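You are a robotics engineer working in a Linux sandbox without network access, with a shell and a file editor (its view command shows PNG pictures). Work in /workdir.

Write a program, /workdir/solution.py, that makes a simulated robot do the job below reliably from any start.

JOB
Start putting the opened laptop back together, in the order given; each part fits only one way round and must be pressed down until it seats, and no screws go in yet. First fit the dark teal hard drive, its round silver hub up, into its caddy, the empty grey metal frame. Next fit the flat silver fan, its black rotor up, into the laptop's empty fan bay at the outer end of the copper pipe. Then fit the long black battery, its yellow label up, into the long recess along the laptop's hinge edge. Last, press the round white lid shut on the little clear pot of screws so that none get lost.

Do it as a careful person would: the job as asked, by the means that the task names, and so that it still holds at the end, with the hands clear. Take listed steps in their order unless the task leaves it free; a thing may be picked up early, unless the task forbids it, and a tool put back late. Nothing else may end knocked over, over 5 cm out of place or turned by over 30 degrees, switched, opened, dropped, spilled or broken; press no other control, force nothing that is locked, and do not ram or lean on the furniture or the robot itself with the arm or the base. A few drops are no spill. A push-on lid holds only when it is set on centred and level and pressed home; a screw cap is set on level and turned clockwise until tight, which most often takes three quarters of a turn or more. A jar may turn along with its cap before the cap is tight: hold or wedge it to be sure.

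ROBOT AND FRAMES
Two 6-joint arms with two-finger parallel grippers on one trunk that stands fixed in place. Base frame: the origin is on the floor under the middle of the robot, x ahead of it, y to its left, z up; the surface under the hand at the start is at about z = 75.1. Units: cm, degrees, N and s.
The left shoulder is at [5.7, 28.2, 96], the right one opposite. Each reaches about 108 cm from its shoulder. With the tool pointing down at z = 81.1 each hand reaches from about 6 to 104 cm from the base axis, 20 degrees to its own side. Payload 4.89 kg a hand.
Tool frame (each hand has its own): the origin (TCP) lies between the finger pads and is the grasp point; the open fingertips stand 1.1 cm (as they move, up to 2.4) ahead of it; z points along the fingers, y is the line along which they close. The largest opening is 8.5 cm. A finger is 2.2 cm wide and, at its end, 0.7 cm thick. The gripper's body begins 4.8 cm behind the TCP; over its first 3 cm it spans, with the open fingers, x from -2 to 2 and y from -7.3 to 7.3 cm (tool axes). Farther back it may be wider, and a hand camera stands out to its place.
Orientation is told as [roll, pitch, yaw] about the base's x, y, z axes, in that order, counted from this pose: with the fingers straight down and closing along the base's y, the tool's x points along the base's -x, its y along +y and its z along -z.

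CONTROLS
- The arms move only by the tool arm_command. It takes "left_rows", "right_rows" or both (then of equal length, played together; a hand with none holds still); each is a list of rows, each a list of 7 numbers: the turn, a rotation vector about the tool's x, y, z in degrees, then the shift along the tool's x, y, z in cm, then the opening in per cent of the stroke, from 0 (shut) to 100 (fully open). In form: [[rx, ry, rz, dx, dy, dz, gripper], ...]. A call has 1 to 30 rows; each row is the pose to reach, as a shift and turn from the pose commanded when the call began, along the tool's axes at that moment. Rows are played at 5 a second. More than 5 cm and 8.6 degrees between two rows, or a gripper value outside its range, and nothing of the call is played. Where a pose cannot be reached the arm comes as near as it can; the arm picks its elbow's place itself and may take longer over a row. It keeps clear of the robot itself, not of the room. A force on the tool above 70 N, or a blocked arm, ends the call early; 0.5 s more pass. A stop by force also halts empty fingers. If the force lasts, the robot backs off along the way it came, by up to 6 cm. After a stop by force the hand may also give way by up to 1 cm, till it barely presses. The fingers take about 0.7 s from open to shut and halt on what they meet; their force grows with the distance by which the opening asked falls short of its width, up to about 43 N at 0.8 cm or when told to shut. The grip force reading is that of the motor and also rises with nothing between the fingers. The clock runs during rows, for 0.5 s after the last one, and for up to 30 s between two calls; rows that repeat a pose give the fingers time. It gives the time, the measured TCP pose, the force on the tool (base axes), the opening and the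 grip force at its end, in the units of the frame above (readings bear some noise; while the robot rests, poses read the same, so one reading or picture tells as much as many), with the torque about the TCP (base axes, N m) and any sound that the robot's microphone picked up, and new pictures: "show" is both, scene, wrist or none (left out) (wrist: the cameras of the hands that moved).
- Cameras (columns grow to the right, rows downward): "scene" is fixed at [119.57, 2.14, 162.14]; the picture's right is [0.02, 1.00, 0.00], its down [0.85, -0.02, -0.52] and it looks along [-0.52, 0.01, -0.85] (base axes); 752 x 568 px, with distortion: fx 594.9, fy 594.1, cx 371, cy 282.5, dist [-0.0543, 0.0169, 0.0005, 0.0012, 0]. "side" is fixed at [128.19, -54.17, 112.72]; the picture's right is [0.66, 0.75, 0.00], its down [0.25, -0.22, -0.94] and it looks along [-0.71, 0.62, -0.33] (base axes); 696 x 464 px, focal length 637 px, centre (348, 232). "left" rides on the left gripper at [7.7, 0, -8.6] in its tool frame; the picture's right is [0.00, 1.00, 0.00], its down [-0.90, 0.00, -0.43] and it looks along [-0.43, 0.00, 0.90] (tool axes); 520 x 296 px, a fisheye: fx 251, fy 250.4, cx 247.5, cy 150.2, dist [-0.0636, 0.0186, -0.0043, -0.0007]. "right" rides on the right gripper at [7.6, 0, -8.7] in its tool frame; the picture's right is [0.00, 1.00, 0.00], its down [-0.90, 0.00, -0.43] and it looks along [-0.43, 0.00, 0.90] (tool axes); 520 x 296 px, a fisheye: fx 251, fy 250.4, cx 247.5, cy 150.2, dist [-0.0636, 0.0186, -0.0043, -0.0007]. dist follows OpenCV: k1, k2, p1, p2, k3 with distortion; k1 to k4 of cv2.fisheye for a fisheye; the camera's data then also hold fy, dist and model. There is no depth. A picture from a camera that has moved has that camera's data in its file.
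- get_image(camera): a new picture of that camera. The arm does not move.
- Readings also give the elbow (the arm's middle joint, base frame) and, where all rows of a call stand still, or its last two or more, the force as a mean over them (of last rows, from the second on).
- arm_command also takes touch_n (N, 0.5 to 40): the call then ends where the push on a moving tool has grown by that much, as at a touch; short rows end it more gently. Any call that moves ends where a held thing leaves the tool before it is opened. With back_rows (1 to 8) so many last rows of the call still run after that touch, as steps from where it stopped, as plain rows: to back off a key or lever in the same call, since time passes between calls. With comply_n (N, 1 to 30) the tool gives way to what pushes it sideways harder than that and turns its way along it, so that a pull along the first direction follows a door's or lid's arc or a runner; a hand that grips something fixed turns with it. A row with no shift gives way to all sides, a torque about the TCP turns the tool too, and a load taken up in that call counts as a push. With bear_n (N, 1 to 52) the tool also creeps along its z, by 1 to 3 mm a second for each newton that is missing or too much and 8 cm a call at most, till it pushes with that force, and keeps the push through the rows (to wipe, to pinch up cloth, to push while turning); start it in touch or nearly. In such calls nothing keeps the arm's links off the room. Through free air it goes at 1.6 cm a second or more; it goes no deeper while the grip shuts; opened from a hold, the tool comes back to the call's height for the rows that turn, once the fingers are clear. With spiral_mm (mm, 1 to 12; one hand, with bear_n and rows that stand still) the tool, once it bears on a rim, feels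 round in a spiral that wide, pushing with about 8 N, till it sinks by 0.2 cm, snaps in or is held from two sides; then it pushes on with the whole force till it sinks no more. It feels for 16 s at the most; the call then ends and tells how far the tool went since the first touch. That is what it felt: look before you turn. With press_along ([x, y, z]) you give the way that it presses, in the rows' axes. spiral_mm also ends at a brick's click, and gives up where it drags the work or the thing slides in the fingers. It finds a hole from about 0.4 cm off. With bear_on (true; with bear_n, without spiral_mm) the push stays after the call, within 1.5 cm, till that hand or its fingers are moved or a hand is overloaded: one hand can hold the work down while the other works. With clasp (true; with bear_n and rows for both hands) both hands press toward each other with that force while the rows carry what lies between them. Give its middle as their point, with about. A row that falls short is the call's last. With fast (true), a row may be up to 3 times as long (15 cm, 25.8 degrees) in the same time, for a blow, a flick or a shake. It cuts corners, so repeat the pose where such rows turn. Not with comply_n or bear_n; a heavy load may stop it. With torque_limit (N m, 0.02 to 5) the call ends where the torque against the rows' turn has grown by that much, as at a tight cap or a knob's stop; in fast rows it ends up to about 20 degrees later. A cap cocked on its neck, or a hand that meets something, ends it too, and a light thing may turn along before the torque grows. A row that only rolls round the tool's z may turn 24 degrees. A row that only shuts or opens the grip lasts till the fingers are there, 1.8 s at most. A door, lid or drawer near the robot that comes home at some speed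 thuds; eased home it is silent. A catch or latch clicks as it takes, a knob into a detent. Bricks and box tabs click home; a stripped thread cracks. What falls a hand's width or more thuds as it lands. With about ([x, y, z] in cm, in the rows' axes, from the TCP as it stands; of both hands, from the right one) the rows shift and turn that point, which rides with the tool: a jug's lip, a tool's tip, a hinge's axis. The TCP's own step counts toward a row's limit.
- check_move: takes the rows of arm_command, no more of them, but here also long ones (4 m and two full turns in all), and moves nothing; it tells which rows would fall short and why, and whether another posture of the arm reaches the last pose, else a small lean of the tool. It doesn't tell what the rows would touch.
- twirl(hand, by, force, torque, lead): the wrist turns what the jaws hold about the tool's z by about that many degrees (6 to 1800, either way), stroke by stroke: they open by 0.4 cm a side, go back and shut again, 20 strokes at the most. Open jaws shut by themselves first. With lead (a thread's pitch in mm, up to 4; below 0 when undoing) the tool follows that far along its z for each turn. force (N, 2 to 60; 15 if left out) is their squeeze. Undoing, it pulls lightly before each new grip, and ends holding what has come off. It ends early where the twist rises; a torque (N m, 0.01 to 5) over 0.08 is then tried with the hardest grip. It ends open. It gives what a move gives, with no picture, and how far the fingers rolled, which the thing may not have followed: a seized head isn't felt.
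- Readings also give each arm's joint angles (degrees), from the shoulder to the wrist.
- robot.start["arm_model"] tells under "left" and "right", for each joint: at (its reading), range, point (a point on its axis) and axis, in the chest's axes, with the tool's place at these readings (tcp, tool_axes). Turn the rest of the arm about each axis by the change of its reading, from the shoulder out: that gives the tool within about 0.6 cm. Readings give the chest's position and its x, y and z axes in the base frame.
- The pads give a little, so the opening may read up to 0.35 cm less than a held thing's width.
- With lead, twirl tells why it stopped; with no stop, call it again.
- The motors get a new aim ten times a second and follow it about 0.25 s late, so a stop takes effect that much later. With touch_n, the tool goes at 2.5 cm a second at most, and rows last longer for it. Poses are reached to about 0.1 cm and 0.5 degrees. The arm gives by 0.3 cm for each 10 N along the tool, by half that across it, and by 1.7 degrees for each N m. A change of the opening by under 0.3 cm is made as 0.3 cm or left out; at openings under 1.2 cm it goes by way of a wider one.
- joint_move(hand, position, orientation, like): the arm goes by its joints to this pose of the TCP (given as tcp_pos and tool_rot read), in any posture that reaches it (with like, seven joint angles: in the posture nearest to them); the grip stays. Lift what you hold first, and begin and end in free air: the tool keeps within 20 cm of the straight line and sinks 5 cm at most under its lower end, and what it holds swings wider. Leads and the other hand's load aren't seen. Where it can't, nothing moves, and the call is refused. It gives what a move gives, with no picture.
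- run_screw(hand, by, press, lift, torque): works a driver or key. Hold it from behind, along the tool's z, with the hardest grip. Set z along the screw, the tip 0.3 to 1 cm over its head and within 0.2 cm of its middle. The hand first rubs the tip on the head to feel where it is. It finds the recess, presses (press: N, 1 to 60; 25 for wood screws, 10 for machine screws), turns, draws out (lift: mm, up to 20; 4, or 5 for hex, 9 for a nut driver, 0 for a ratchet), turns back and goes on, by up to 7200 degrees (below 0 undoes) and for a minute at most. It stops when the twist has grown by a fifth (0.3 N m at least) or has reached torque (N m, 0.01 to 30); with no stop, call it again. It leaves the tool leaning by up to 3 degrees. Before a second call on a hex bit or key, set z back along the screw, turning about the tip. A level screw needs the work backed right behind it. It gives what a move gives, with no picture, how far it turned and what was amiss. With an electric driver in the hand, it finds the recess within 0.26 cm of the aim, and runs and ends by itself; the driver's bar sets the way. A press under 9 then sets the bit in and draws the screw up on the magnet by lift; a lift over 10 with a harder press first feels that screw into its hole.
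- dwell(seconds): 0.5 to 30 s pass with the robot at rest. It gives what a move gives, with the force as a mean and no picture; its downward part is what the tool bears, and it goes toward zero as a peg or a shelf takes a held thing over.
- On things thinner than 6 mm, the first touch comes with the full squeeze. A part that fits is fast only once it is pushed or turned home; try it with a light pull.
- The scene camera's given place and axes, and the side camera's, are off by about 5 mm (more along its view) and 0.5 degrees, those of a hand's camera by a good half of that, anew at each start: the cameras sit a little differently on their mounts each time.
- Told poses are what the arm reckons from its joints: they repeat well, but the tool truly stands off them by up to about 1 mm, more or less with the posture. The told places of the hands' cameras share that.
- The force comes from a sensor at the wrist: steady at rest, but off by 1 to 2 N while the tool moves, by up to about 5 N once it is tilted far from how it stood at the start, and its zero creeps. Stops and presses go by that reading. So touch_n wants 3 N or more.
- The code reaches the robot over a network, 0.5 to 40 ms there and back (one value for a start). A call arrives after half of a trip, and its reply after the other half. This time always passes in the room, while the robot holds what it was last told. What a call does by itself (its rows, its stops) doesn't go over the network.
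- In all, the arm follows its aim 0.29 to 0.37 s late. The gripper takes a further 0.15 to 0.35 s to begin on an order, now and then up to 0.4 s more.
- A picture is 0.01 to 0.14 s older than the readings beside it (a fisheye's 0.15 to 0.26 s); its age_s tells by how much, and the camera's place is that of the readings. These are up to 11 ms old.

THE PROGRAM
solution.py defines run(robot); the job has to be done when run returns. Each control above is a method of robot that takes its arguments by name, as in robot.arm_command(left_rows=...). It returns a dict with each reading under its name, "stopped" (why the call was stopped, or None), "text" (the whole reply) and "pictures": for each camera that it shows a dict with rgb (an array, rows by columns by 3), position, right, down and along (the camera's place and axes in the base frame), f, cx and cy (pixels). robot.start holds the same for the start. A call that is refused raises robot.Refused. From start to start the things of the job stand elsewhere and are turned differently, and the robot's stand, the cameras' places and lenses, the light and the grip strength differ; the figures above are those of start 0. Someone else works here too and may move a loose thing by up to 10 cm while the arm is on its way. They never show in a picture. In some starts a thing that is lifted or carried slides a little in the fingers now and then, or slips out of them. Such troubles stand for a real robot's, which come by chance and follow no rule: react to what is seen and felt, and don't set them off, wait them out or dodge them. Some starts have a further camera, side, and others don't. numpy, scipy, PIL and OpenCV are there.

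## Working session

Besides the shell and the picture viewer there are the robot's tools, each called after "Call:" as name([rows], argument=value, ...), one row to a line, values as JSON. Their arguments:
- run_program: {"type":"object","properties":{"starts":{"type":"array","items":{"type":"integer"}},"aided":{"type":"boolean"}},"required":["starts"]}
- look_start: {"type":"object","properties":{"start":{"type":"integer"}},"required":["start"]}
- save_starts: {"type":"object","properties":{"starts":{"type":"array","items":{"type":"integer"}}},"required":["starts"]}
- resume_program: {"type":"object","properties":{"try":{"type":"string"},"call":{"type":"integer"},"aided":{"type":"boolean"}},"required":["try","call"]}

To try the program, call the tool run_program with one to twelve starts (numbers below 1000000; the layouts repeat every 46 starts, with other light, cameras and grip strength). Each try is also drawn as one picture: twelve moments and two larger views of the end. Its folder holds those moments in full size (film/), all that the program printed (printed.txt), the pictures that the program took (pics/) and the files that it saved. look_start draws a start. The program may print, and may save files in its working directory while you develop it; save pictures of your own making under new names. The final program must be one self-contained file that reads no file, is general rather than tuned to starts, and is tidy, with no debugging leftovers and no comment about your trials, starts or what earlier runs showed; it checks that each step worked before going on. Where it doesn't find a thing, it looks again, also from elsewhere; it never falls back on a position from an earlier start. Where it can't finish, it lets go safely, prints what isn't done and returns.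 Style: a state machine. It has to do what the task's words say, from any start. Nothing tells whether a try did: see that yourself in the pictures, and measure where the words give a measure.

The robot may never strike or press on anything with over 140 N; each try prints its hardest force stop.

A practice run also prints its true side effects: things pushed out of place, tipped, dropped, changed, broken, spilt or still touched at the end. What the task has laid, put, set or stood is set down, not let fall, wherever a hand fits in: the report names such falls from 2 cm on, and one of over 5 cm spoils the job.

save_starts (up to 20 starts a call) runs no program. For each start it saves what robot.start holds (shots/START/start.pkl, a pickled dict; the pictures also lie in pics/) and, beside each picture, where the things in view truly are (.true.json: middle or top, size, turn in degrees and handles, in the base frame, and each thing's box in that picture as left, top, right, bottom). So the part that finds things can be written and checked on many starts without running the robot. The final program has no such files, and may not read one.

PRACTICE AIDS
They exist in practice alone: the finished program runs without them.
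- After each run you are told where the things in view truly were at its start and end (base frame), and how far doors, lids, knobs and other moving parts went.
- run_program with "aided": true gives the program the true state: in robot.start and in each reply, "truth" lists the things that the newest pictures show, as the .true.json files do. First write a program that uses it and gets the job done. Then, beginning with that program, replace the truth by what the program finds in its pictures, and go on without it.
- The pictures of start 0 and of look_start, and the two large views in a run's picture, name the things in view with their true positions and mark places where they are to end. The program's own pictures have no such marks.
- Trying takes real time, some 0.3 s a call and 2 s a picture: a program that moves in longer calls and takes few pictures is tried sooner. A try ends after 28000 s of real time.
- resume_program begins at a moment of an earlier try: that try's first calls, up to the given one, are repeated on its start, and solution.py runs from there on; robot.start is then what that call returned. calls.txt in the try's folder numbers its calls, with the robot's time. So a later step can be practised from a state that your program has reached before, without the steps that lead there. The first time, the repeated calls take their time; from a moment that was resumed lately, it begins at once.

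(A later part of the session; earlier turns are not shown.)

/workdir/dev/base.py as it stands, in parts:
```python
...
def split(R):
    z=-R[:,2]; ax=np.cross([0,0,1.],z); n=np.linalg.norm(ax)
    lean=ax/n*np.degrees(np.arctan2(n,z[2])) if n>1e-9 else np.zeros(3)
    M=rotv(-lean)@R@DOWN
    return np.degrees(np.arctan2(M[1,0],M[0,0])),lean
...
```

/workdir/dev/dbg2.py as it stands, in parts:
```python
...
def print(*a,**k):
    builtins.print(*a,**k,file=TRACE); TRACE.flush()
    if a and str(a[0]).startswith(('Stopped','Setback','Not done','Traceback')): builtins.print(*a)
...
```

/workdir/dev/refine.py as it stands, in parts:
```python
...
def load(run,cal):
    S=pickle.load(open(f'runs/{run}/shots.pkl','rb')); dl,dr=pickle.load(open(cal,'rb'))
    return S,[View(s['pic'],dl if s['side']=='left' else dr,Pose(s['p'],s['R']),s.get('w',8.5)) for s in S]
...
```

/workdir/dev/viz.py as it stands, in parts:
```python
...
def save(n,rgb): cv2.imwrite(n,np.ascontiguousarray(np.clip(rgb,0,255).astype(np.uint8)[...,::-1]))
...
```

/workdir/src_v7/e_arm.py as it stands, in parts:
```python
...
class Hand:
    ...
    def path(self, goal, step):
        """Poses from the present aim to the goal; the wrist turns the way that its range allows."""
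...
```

View /workdir/tmp/end0.png

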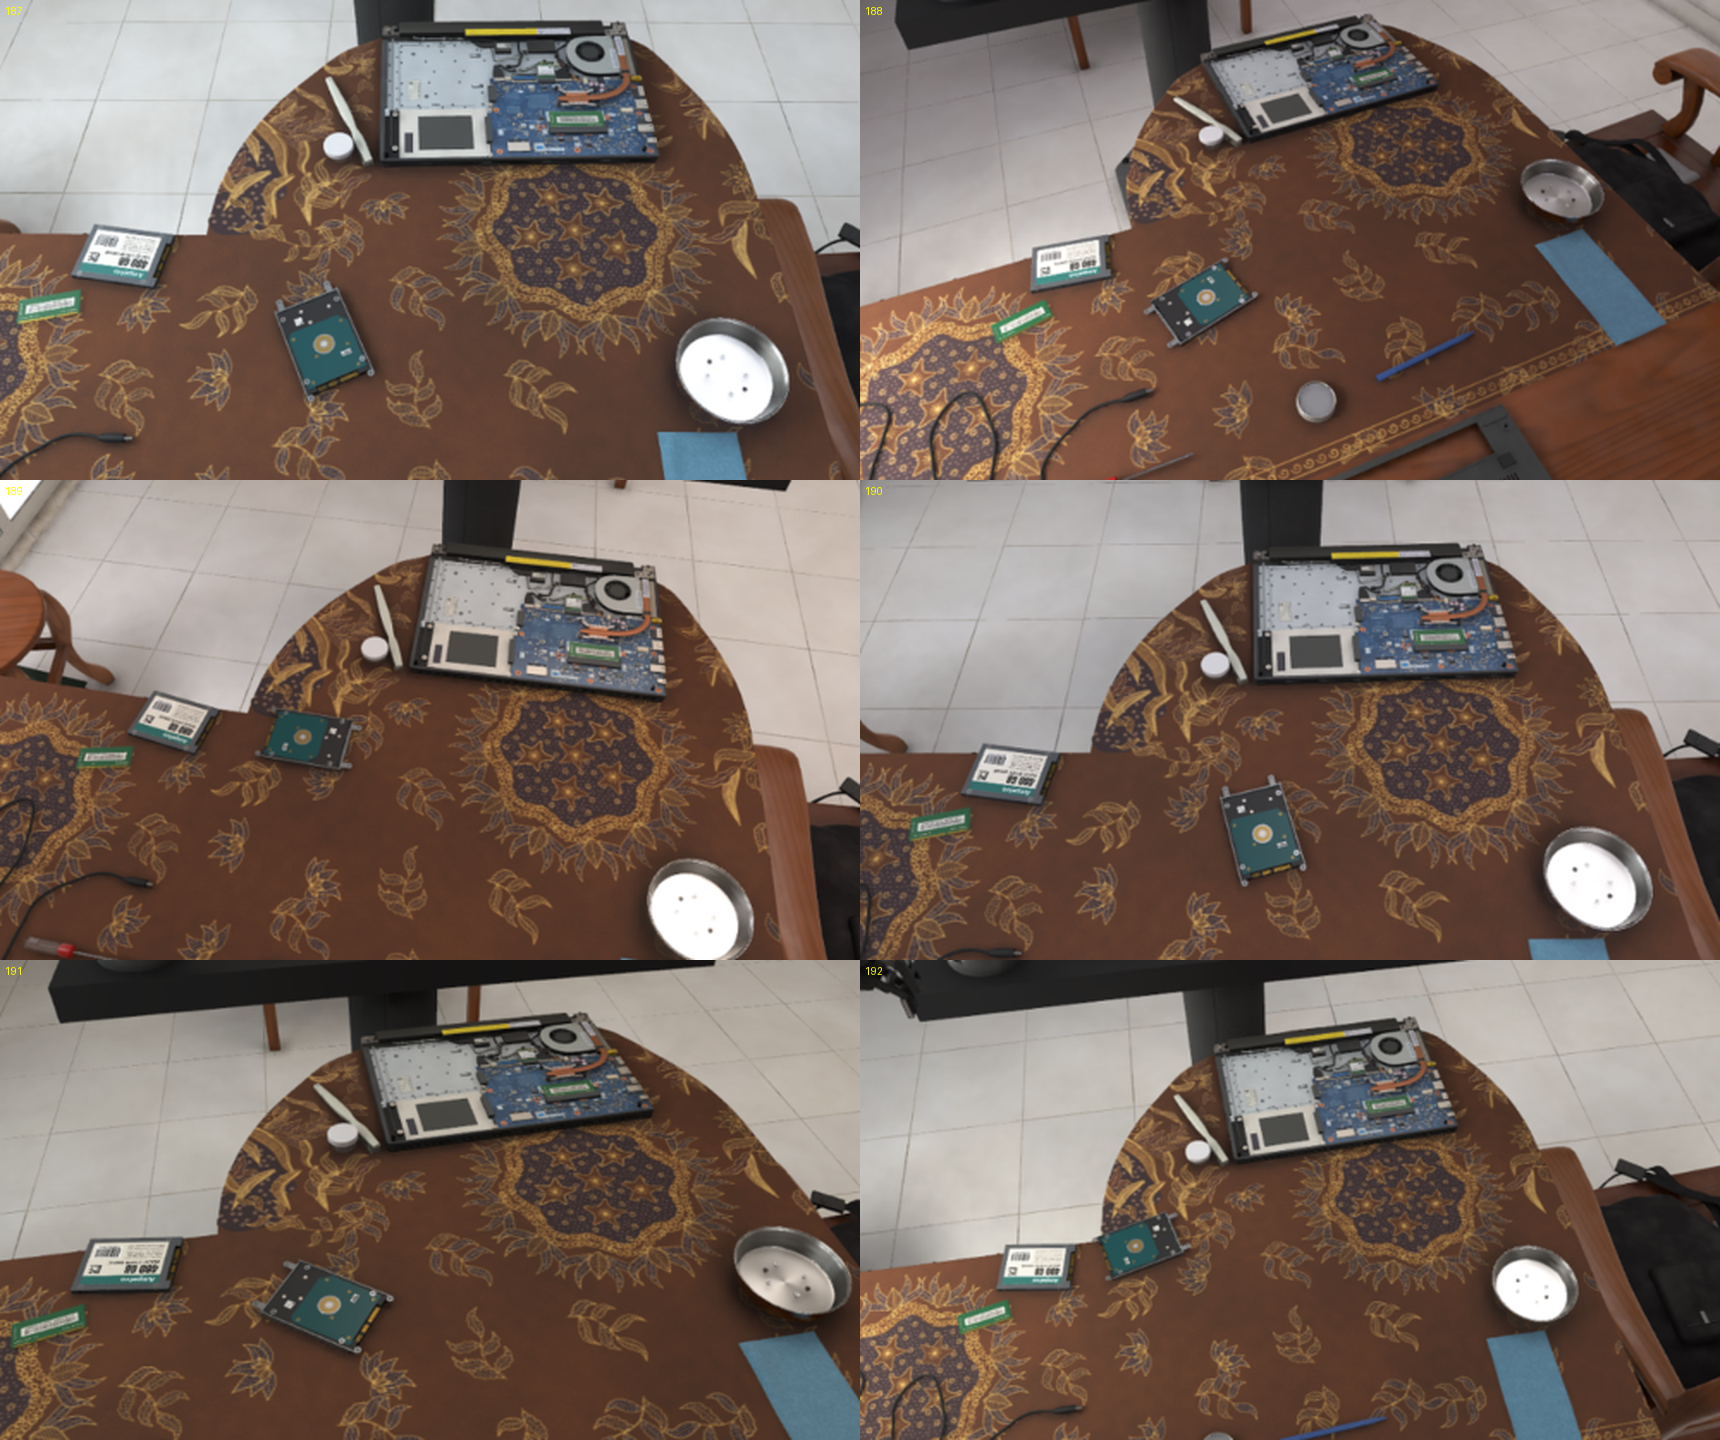

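View /workdir/tmp/end1.png

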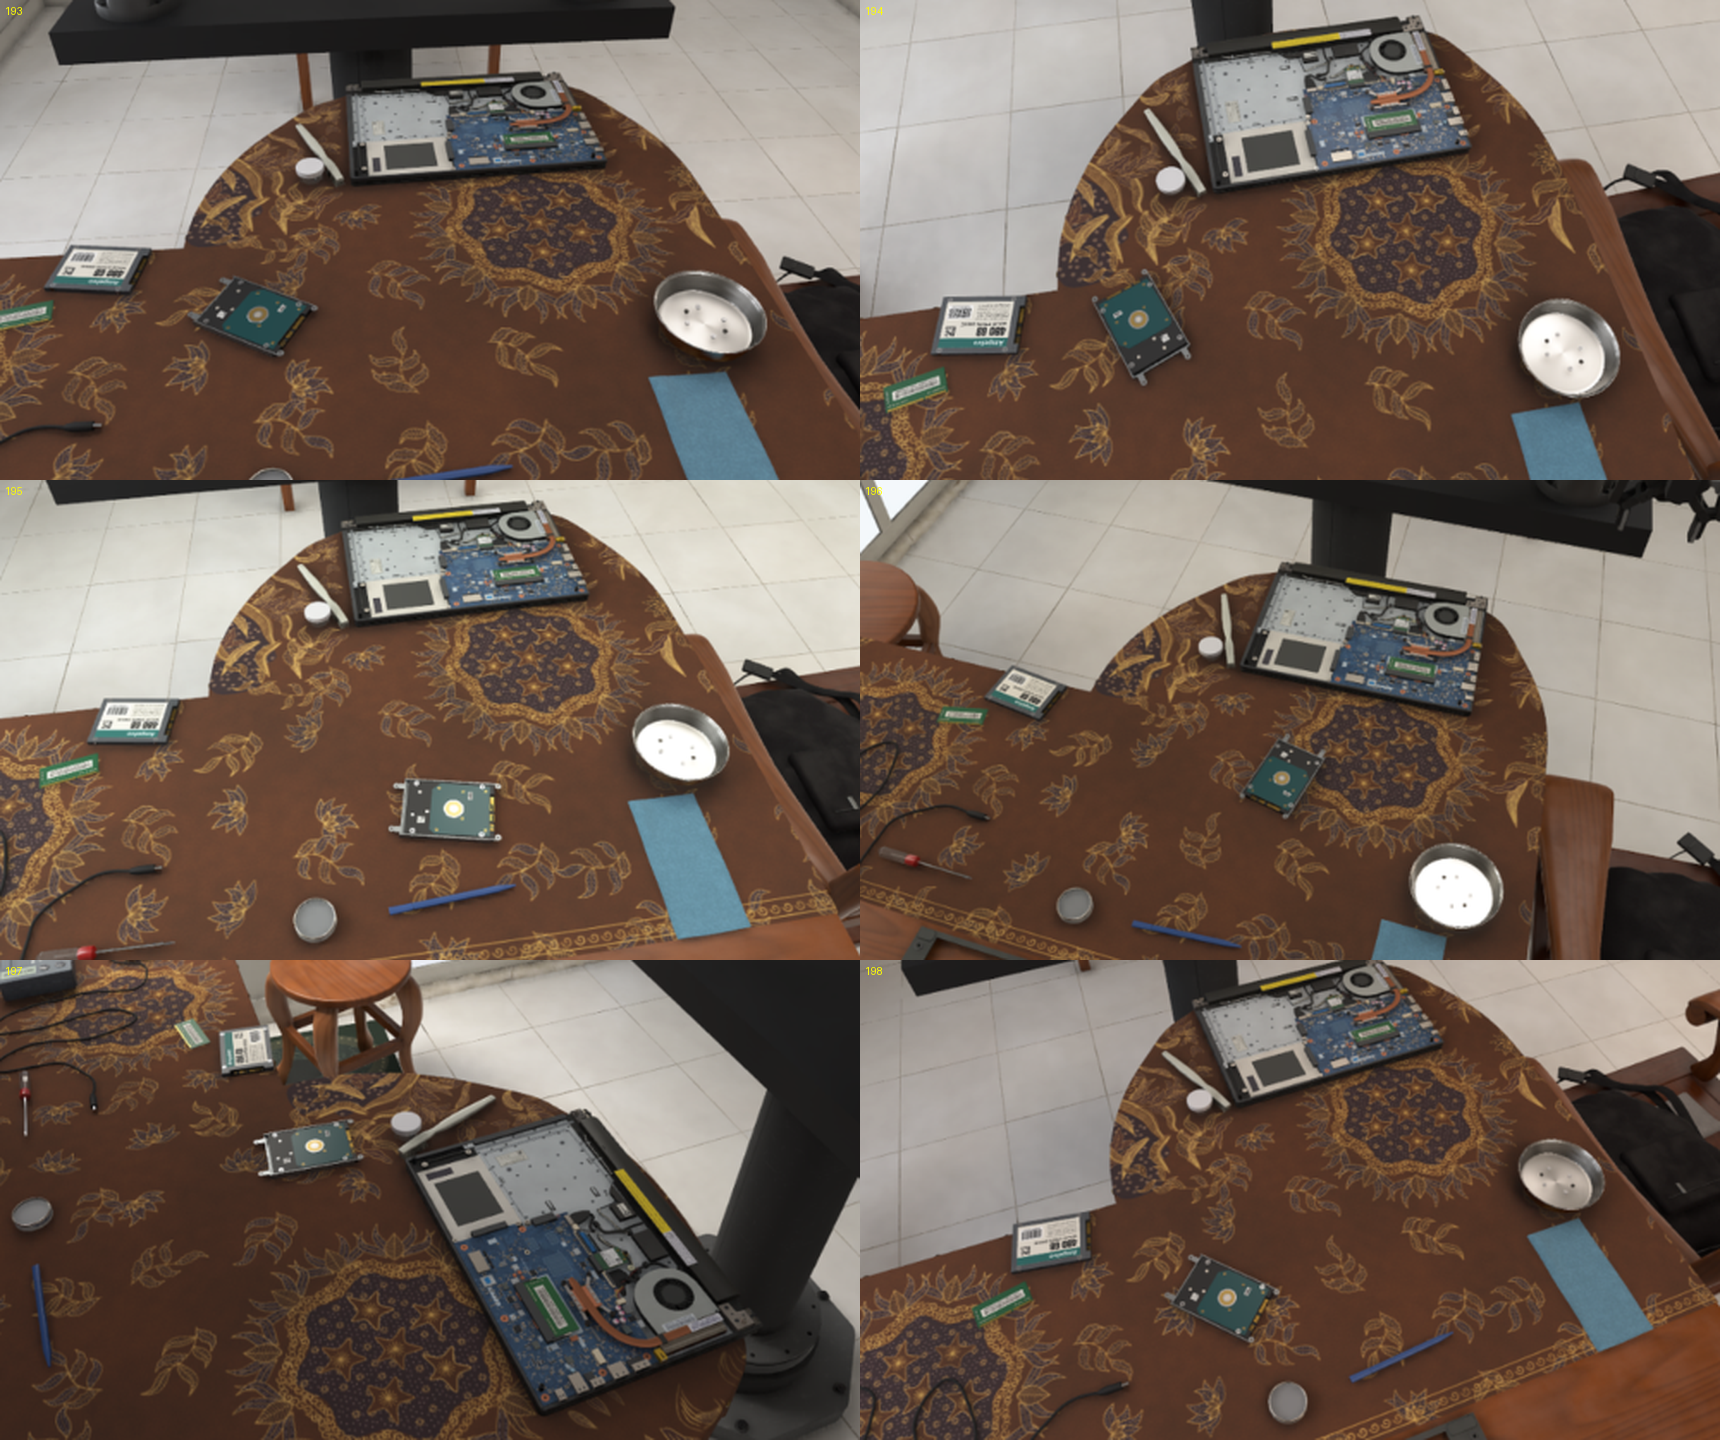

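```bash
cd /workdir && cat > dev/picks.py <<'E'
import glob,json,sys,numpy as np,os
def tcp(d,side):
    r,dn,al=(np.array(d[k]) for k in ('right','down','along'))
    x=-0.9*dn-0.43*al; z=-0.43*dn+0.9*al
    return np.array(d['position'])-7.65*x+8.65*z
for run in sys.argv[1:]:
  for folder in sorted(glob.glob(f'runs/{run}_*')):
    ps=[]
    for f in sorted(glob.glob(folder+'/pics/*.json')):
        n,side=os.path.basename(f)[:-5].split('_')
        if side in('left','right') and int(n)>0:
            ps.append((int(n),side,tcp(json.load(open(f)),side)))
    out=[]
    for a,b in zip(ps,ps[1:]):
        if a[1]==b[1] and b[0]-a[0]==2 and np.linalg.norm(a[2]-b[2])<0.3 and a[2][2]<79.3:
            out.append(f'{b[0]}{b[1][0]}({b[2][0]:.0f},{b[2][1]:.0f})')
    print(folder[-3:],len(out),' '.join(out))
E
python dev/picks.py 061 062
```

```text
175 4 123r(79,16) 199l(92,22) 264l(69,16) 310l(57,-13)
176 4 90r(79,15) 169l(92,17) 236l(69,12) 281l(57,-18)
177 5 38l(83,18) 123l(83,17) 239l(93,17) 300l(74,11) 348l(62,-18)
178 2 184l(64,16) 230l(52,-13)
179 3 119l(87,22) 186l(64,16) 233l(52,-13)
180 2 239l(69,12) 286l(57,-18)
181 3 191l(94,22) 255l(74,16) 301l(62,-13)
182 3 55r(79,13) 202l(69,6) 251l(57,-23)
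183 5 60l(77,23) 89l(79,22) 167l(92,22) 236l(69,16) 285l(57,-13)
184 4 37l(79,18) 119l(92,17) 213l(70,11) 262l(57,-18)
185 1 232l(74,6)
186 5 36l(79,23) 95l(78,20) 175l(91,22) 241l(69,16) 286l(57,-13)
187 3 228l(94,22) 294l(74,16) 340l(62,-13)
188 6 82l(84,18) 118r(84,12) 284l(74,11) 310l(73,11) 344l(65,12) 389l(62,-18)
189 3 36l(84,18) 223l(74,11) 272l(62,-18)
190 3 38l(79,18) 208l(69,11) 254l(57,-18)
191 4 54r(74,13) 141l(87,12) 236l(64,6) 282l(52,-23)
192 6 37l(74,18) 64l(74,18) 145l(87,17) 244l(64,11) 273l(64,11) 320l(52,-18)
193 8 79r(72,17) 111r(74,16) 167r(75,6) 195r(77,-16) 268l(87,17) 302l(82,17) 363l(64,11) 411l(52,-18)
194 2 204l(69,6) 250l(57,-23)
195 2 202l(64,11) 248l(52,-18)
196 5 39l(79,18) 69l(81,26) 150l(92,17) 217l(69,11) 265l(57,-18)
197 3 38l(84,23) 210l(74,17) 257l(62,-13)
198 4 79r(77,13) 162l(92,12) 227l(69,7) 274l(57,-23)
```

```bash
cd /workdir && sed -i 's/<0.3 and a\[2\]\[2\]<79.3/<0.9 and a[2][2]<79.6/' dev/picks.py && python dev/picks.py 061 062
```

```text
175 4 123r(79,16) 199l(92,22) 264l(69,16) 310l(57,-13)
176 4 90r(79,15) 169l(92,17) 236l(69,12) 281l(57,-18)
177 5 38l(83,18) 123l(83,17) 239l(93,17) 300l(74,11) 348l(62,-18)
178 2 184l(64,16) 230l(52,-13)
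179 3 119l(87,22) 186l(64,16) 233l(52,-13)
180 2 239l(69,12) 286l(57,-18)
181 3 191l(94,22) 255l(74,16) 301l(62,-13)
182 3 55r(79,13) 202l(69,6) 251l(57,-23)
183 5 60l(77,23) 89l(79,22) 167l(92,22) 236l(69,16) 285l(57,-13)
184 4 37l(79,18) 119l(92,17) 213l(70,11) 262l(57,-18)
185 1 232l(74,6)
186 5 36l(79,23) 95l(78,20) 175l(91,22) 241l(69,16) 286l(57,-13)
187 3 228l(94,22) 294l(74,16) 340l(62,-13)
188 6 82l(84,18) 118r(84,12) 284l(74,11) 310l(73,11) 344l(65,12) 389l(62,-18)
189 3 36l(84,18) 223l(74,11) 272l(62,-18)
190 3 38l(79,18) 208l(69,11) 254l(57,-18)
191 4 54r(74,13) 141l(87,12) 236l(64,6) 282l(52,-23)
192 6 37l(74,18) 64l(74,18) 145l(87,17) 244l(64,11) 273l(64,11) 320l(52,-18)
193 8 79r(72,17) 111r(74,16) 167r(75,6) 195r(77,-16) 268l(87,17) 302l(82,17) 363l(64,11) 411l(52,-18)
194 2 204l(69,6) 250l(57,-23)
195 2 202l(64,11) 248l(52,-18)
196 5 39l(79,18) 69l(81,26) 150l(92,17) 217l(69,11) 265l(57,-18)
197 3 38l(84,23) 210l(74,17) 257l(62,-13)
198 4 79r(77,13) 162l(92,12) 227l(69,7) 274l(57,-23)
```

```bash
cd /workdir && python - <<'E'
import glob,json,numpy as np,os
def tcp(d):
    r,dn,al=(np.array(d[k]) for k in ('right','down','along'))
    x=-0.9*dn-0.43*al; z=-0.43*dn+0.9*al
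    return np.array(d['position'])-7.65*x+8.65*z
for f in sorted(glob.glob('runs/061_start185/pics/*.json')):
    n,side=os.path.basename(f)[:-5].split('_')
    if side in('left','right'):
        print(n,side[0],np.round(tcp(json.load(open(f))),1),end=' | ')
E
```

```text
000 l [ 58.7  20.6 100.4] | 000 r [ 53.7 -25.4  98. ] | 010 l [54.4  9.4 83.4] | 014 l [55.7 15.4 83.4] | 017 l [53.2 10.5 83.4] | 021 l [87.3 12.4 82.4] | 024 l [89.4 -0.7 83.9] | 028 l [84.4 13.  79.1] | 035 l [84.4 13.1 77.1] | 038 l [84.4 13.1 77.2] | 040 l [84.4 13.1 79.3] | 044 l [88.1  4.1 79.3] | 047 l [87.8 -0.7 79.3] | 072 l [88.6 -1.5 83.9] | 076 l [88.6 -1.1 83.9] | 079 l [87.2 -1.2 79.7] | 089 l [88.7 -1.6 83.8] | 092 l [88.6 -0.9 83.8] | 096 l [94.7 11.4 85.5] | 100 l [54.   9.6 83.4] | 103 l [55.2 15.7 83.3] | 107 l [52.9 10.7 83.4] | 111 l [95.5 10.9 79.6] | 120 l [91.3 11.8 83.6] | 124 l [92.2 11.7 85.4] | 127 l [54.   9.8 83.3] | 131 l [55.2 15.7 83.3] | 134 l [53.  10.8 83.3] | 138 l [93.3 11.4 79.3] | 147 l [91.5 11.7 83.9] | 151 l [54.   9.6 83.4] | 154 l [55.3 15.6 83.5] | 157 l [53.  10.6 83.4] | 161 l [91.8 12.6 78.7] | 167 l [91.7 12.6 76.7] | 170 l [91.7 12.6 76.7] | 172 l [91.7 12.6 79.6] | 176 l [51.7 16.  79.5] | 180 l [49.3 20.3 79.5] | 195 l [51.6 18.8 82.4] | 198 l [48.7 19.4 80.5] | 207 l [51.6 18.9 82.4] | 210 l [77.   5.5 82.4] | 214 l [54.   9.6 83.4] | 217 l [55.1 15.6 83.4] | 220 l [53.  10.7 83.4] | 224 l [73.8  6.5 79.5] | 230 l [73.8  6.4 77.5] | 232 l [73.8  6.4 77.5] | 234 l [73.7  6.4 80.3] | 238 l [48.9  7.8 80.4] | 241 l [44.   7.5 80.5] | 262 l [46.8  6.  82.4] | 266 l [ 65.  -24.8  82.4] | 269 l [ 68.4 -15.5  82.4] | 272 l [ 62.1 -23.   79.4] | 278 l [ 62.1 -23.   77.5] | 281 l [ 62.1 -23.   77.4] | 283 l [ 62.1 -23.   80.2] | 285 l [ 62.8 -18.3  80.1] |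 288 l [ 65.4 -14.   80.1] | 310 l [ 68.  -15.7  82.4] | 
```

```bash
cd /workdir && sed -i 's/b\[0\]-a\[0\]==2/b[0]-a[0] in (2,3)/; s/<0.9 and a\[2\]\[2\]<79.6/<0.5 and a[2][2]<79.0/' dev/picks.py && python dev/picks.py 061 062
```

```text
175 6 42l(79,23) 73l(79,20) 123r(79,16) 199l(92,22) 264l(69,16) 310l(57,-13)
176 5 42l(79,18) 90r(79,15) 169l(92,17) 236l(69,12) 281l(57,-18)
177 6 38l(83,18) 65l(83,18) 123l(83,17) 239l(93,17) 300l(74,11) 348l(62,-18)
178 4 39l(74,23) 122l(87,22) 184l(64,16) 230l(52,-13)
179 4 39l(74,23) 119l(87,22) 186l(64,16) 233l(52,-13)
180 5 56r(79,18) 141l(92,17) 177l(88,17) 239l(69,12) 286l(57,-18)
181 4 78l(84,23) 191l(94,22) 255l(74,16) 301l(62,-13)
182 4 55r(79,13) 138l(92,12) 202l(69,6) 251l(57,-23)
183 5 60l(77,23) 89l(79,22) 167l(92,22) 236l(69,16) 285l(57,-13)
184 4 37l(79,18) 119l(92,17) 213l(70,11) 262l(57,-18)
185 4 38l(84,13) 170l(92,13) 232l(74,6) 281l(62,-23)
186 6 36l(79,23) 62l(79,23) 95l(78,20) 175l(91,22) 241l(69,16) 286l(57,-13)
187 6 42l(84,23) 78l(84,22) 126r(84,9) 228l(94,22) 294l(74,16) 340l(62,-13)
188 6 82l(84,18) 118r(84,12) 222l(93,17) 284l(74,11) 310l(73,11) 389l(62,-18)
189 4 36l(84,18) 161l(93,17) 223l(74,11) 272l(62,-18)
190 4 38l(79,18) 143l(92,17) 208l(69,11) 254l(57,-18)
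191 5 54r(74,13) 141l(87,12) 207l(64,6) 236l(64,6) 282l(52,-23)
192 7 37l(74,18) 64l(74,18) 145l(87,17) 181l(72,18) 244l(64,11) 273l(64,11) 320l(52,-18)
193 9 79r(72,17) 111r(74,16) 137r(74,17) 167r(75,6) 195r(77,-16) 268l(87,17) 302l(82,17) 363l(64,11) 411l(52,-18)
194 4 56r(79,13) 140l(92,12) 204l(69,6) 250l(57,-23)
195 4 56l(74,18) 137l(87,17) 202l(64,11) 248l(52,-18)
196 5 39l(79,18) 69l(81,26) 150l(92,17) 217l(69,11) 265l(57,-18)
197 4 38l(84,23) 143l(94,22) 210l(74,17) 257l(62,-13)
198 4 79r(77,13) 162l(92,12) 227l(69,7) 274l(57,-23)
```

```bash
cd /workdir && cat > dev/repicks.py <<'E'
import glob,json,sys,numpy as np,os
from PIL import Image, ImageDraw
def tcp(d):
    dn,al=(np.array(d[k]) for k in ('down','along'))
    return np.array(d['position'])-7.65*(-0.9*dn-0.43*al)+8.65*(-0.43*dn+0.9*al)
cases=[('061_start175',42),('061_start175',73),('061_start176',42),('061_start177',38),('061_start177',65),('061_start180',141),('061_start183',60),('061_start186',36),('061_start186',62),
('062_start187',42),('062_start187',78),('062_start188',82),('062_start188',284),('062_start191',207),('062_start192',37),('062_start192',145),('062_start192',244),
('062_start193',79),('062_start193',111),('062_start193',137),('062_start193',167),('062_start193',268),('062_start196',39)]
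for run,n0 in cases:
    ps=[]
    for f in sorted(glob.glob(f'runs/{run}/pics/*.json')):
        n,side=os.path.basename(f)[:-5].split('_')
        if side in('left','right') and int(n)>=n0: ps.append((int(n),side[0],np.round(tcp(json.load(open(f))),0).astype(int).tolist()))
    print(run[-3:],' | '.join(f'{n}{s}{p}' for n,s,p in ps[:6]))
E
python dev/repicks.py
```

```text
175 42l[79, 23, 77] | 52l[82, 19, 82] | 56l[91, -1, 86] | 59l[76, 10, 98] | 63l[79, 20, 79] | 70l[79, 20, 77]
175 73l[79, 20, 77] | 91l[82, 16, 82] | 94l[92, -1, 85] | 103r[54, 25, 83] | 107r[52, 33, 83] | 110r[47, 25, 83]
176 42l[79, 18, 77] | 58l[82, 16, 82] | 61l[89, -2, 84] | 70r[52, 16, 83] | 74r[49, 23, 83] | 77r[45, 16, 83]
177 38l[83, 18, 77] | 47l[87, 18, 82] | 51l[82, -15, 86] | 55l[83, 18, 79] | 62l[83, 18, 77] | 65l[83, 18, 77]
177 65l[83, 18, 77] | 67l[83, 18, 79] | 72l[83, -16, 79] | 74l[82, -15, 80] | 94l[82, -16, 80] | 95l[82, -16, 80]
180 141l[92, 17, 77] | 143l[92, 17, 80] | 151l[82, 17, 82] | 154l[90, 16, 82] | 158l[49, 15, 83] | 161l[50, 21, 83]
183 60l[77, 23, 77] | 62l[77, 23, 79] | 72l[83, 20, 82] | 76l[85, 6, 82] | 80l[79, 22, 79] | 87l[79, 22, 77]
186 36l[79, 23, 77] | 45l[82, 23, 82] | 48l[84, 9, 82] | 52l[79, 23, 79] | 59l[79, 23, 77] | 62l[79, 23, 77]
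186 62l[79, 23, 77] | 64l[79, 23, 79] | 74l[81, 19, 82] | 78l[84, 9, 82] | 82l[71, 15, 98] | 86l[78, 20, 79]
187 42l[84, 23, 77] | 53l[87, 17, 82] | 56l[87, 21, 82] | 60l[89, -3, 86] | 64l[77, 9, 98] | 67l[84, 22, 79]
187 78l[84, 22, 77] | 93l[87, 9, 82] | 97l[89, -3, 86] | 106r[57, 20, 84] | 109r[54, 28, 84] | 113r[50, 20, 84]
188 82l[84, 18, 77] | 97l[87, 11, 82] | 100l[88, -16, 87] | 109r[84, 12, 79] | 116r[84, 12, 77] | 118r[84, 12, 77]
188 284l[74, 11, 77] | 291l[77, 11, 82] | 294l[54, 15, 83] | 298l[55, 21, 83] | 301l[53, 16, 83] | 304l[73, 11, 79]
191 207l[64, 6, 77] | 214l[67, 5, 82] | 218l[44, 10, 83] | 221l[45, 15, 83] | 224l[43, 11, 83] | 228l[64, 6, 79]
192 37l[74, 18, 77] | 47l[77, 18, 82] | 51l[71, -19, 84] | 55l[74, 18, 79] | 62l[74, 18, 77] | 64l[74, 18, 77]
192 145l[87, 17, 77] | 147l[87, 17, 80] | 155l[70, 17, 82] | 158l[74, 17, 82] | 162l[44, 15, 83] | 165l[45, 21, 83]
192 244l[64, 11, 77] | 252l[67, 11, 82] | 255l[44, 15, 83] | 258l[45, 21, 83] | 262l[43, 16, 83] | 265l[64, 11, 79]
193 79r[72, 17, 77] | 82r[72, 17, 79] | 91r[78, 10, 82] | 95r[75, 17, 84] | 98r[82, -14, 82] | 102r[74, 16, 79]
193 111r[74, 16, 77] | 121r[75, 17, 84] | 124r[82, -14, 82] | 128r[74, 16, 79] | 134r[74, 17, 77] | 137r[74, 17, 77]
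193 137r[74, 17, 77] | 139r[74, 17, 79] | 148r[78, 0, 82] | 151r[78, 8, 82] | 155r[82, -14, 82] | 158r[75, 6, 79]
193 167r[75, 6, 77] | 169r[75, 6, 79] | 179r[80, -18, 82] | 183r[82, -14, 82] | 186r[77, -16, 80] | 193r[77, -16, 78]
193 268l[87, 17, 77] | 270l[87, 17, 80] | 277l[76, 17, 82] | 281l[84, 16, 82] | 284l[44, 15, 83] | 287l[45, 21, 83]
196 39l[79, 18, 77] | 53l[84, 26, 82] | 57l[82, 7, 82] | 62l[81, 26, 79] | 67l[81, 26, 77] | 69l[81, 26, 77]
```

```bash
cd /workdir && python - <<'E'
from PIL import Image, ImageDraw
import glob
rows=[('061_start180',[141,143,151,154]),('062_start191',[207,214,228,236]),('062_start192',[145,147,155,158]),('062_start193',[167,169,179,183]),('061_start177',[74,94,95,123])]
im=Image.new('RGB',(4*440,len(rows)*250))
for r,(run,ns) in enumerate(rows):
    for c,n in enumerate(ns):
        f=glob.glob(f'runs/{run}/pics/{n:03d}_*.png')[0]
        a=Image.open(f).convert('RGB').resize((440,250),Image.LANCZOS)
        ImageDraw.Draw(a).text((3,3),f'{run[-3:]} {n}',fill=(255,255,0))
        im.paste(a,(c*440,r*250))
im.save('tmp/a.png')
E
```

```text
(no output)
```

View /workdir/tmp/a.png

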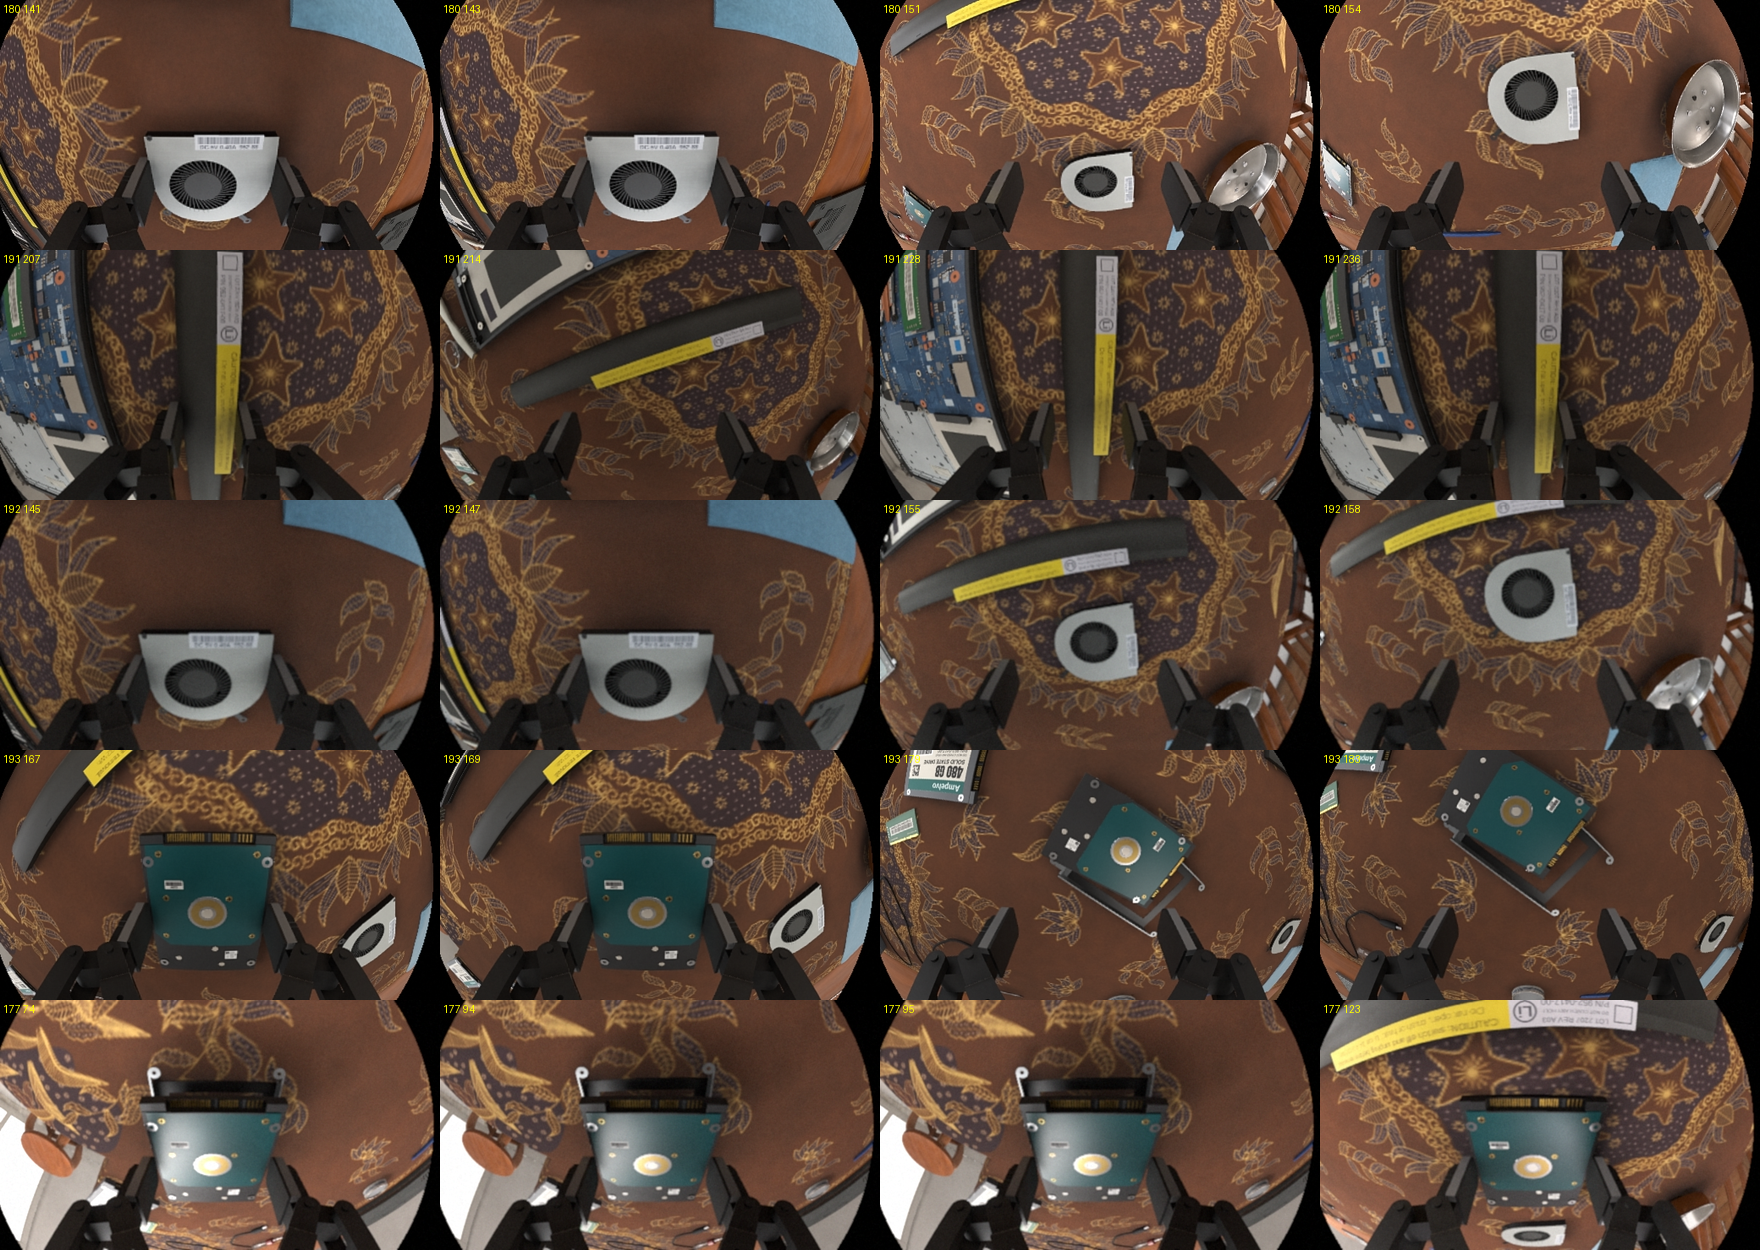

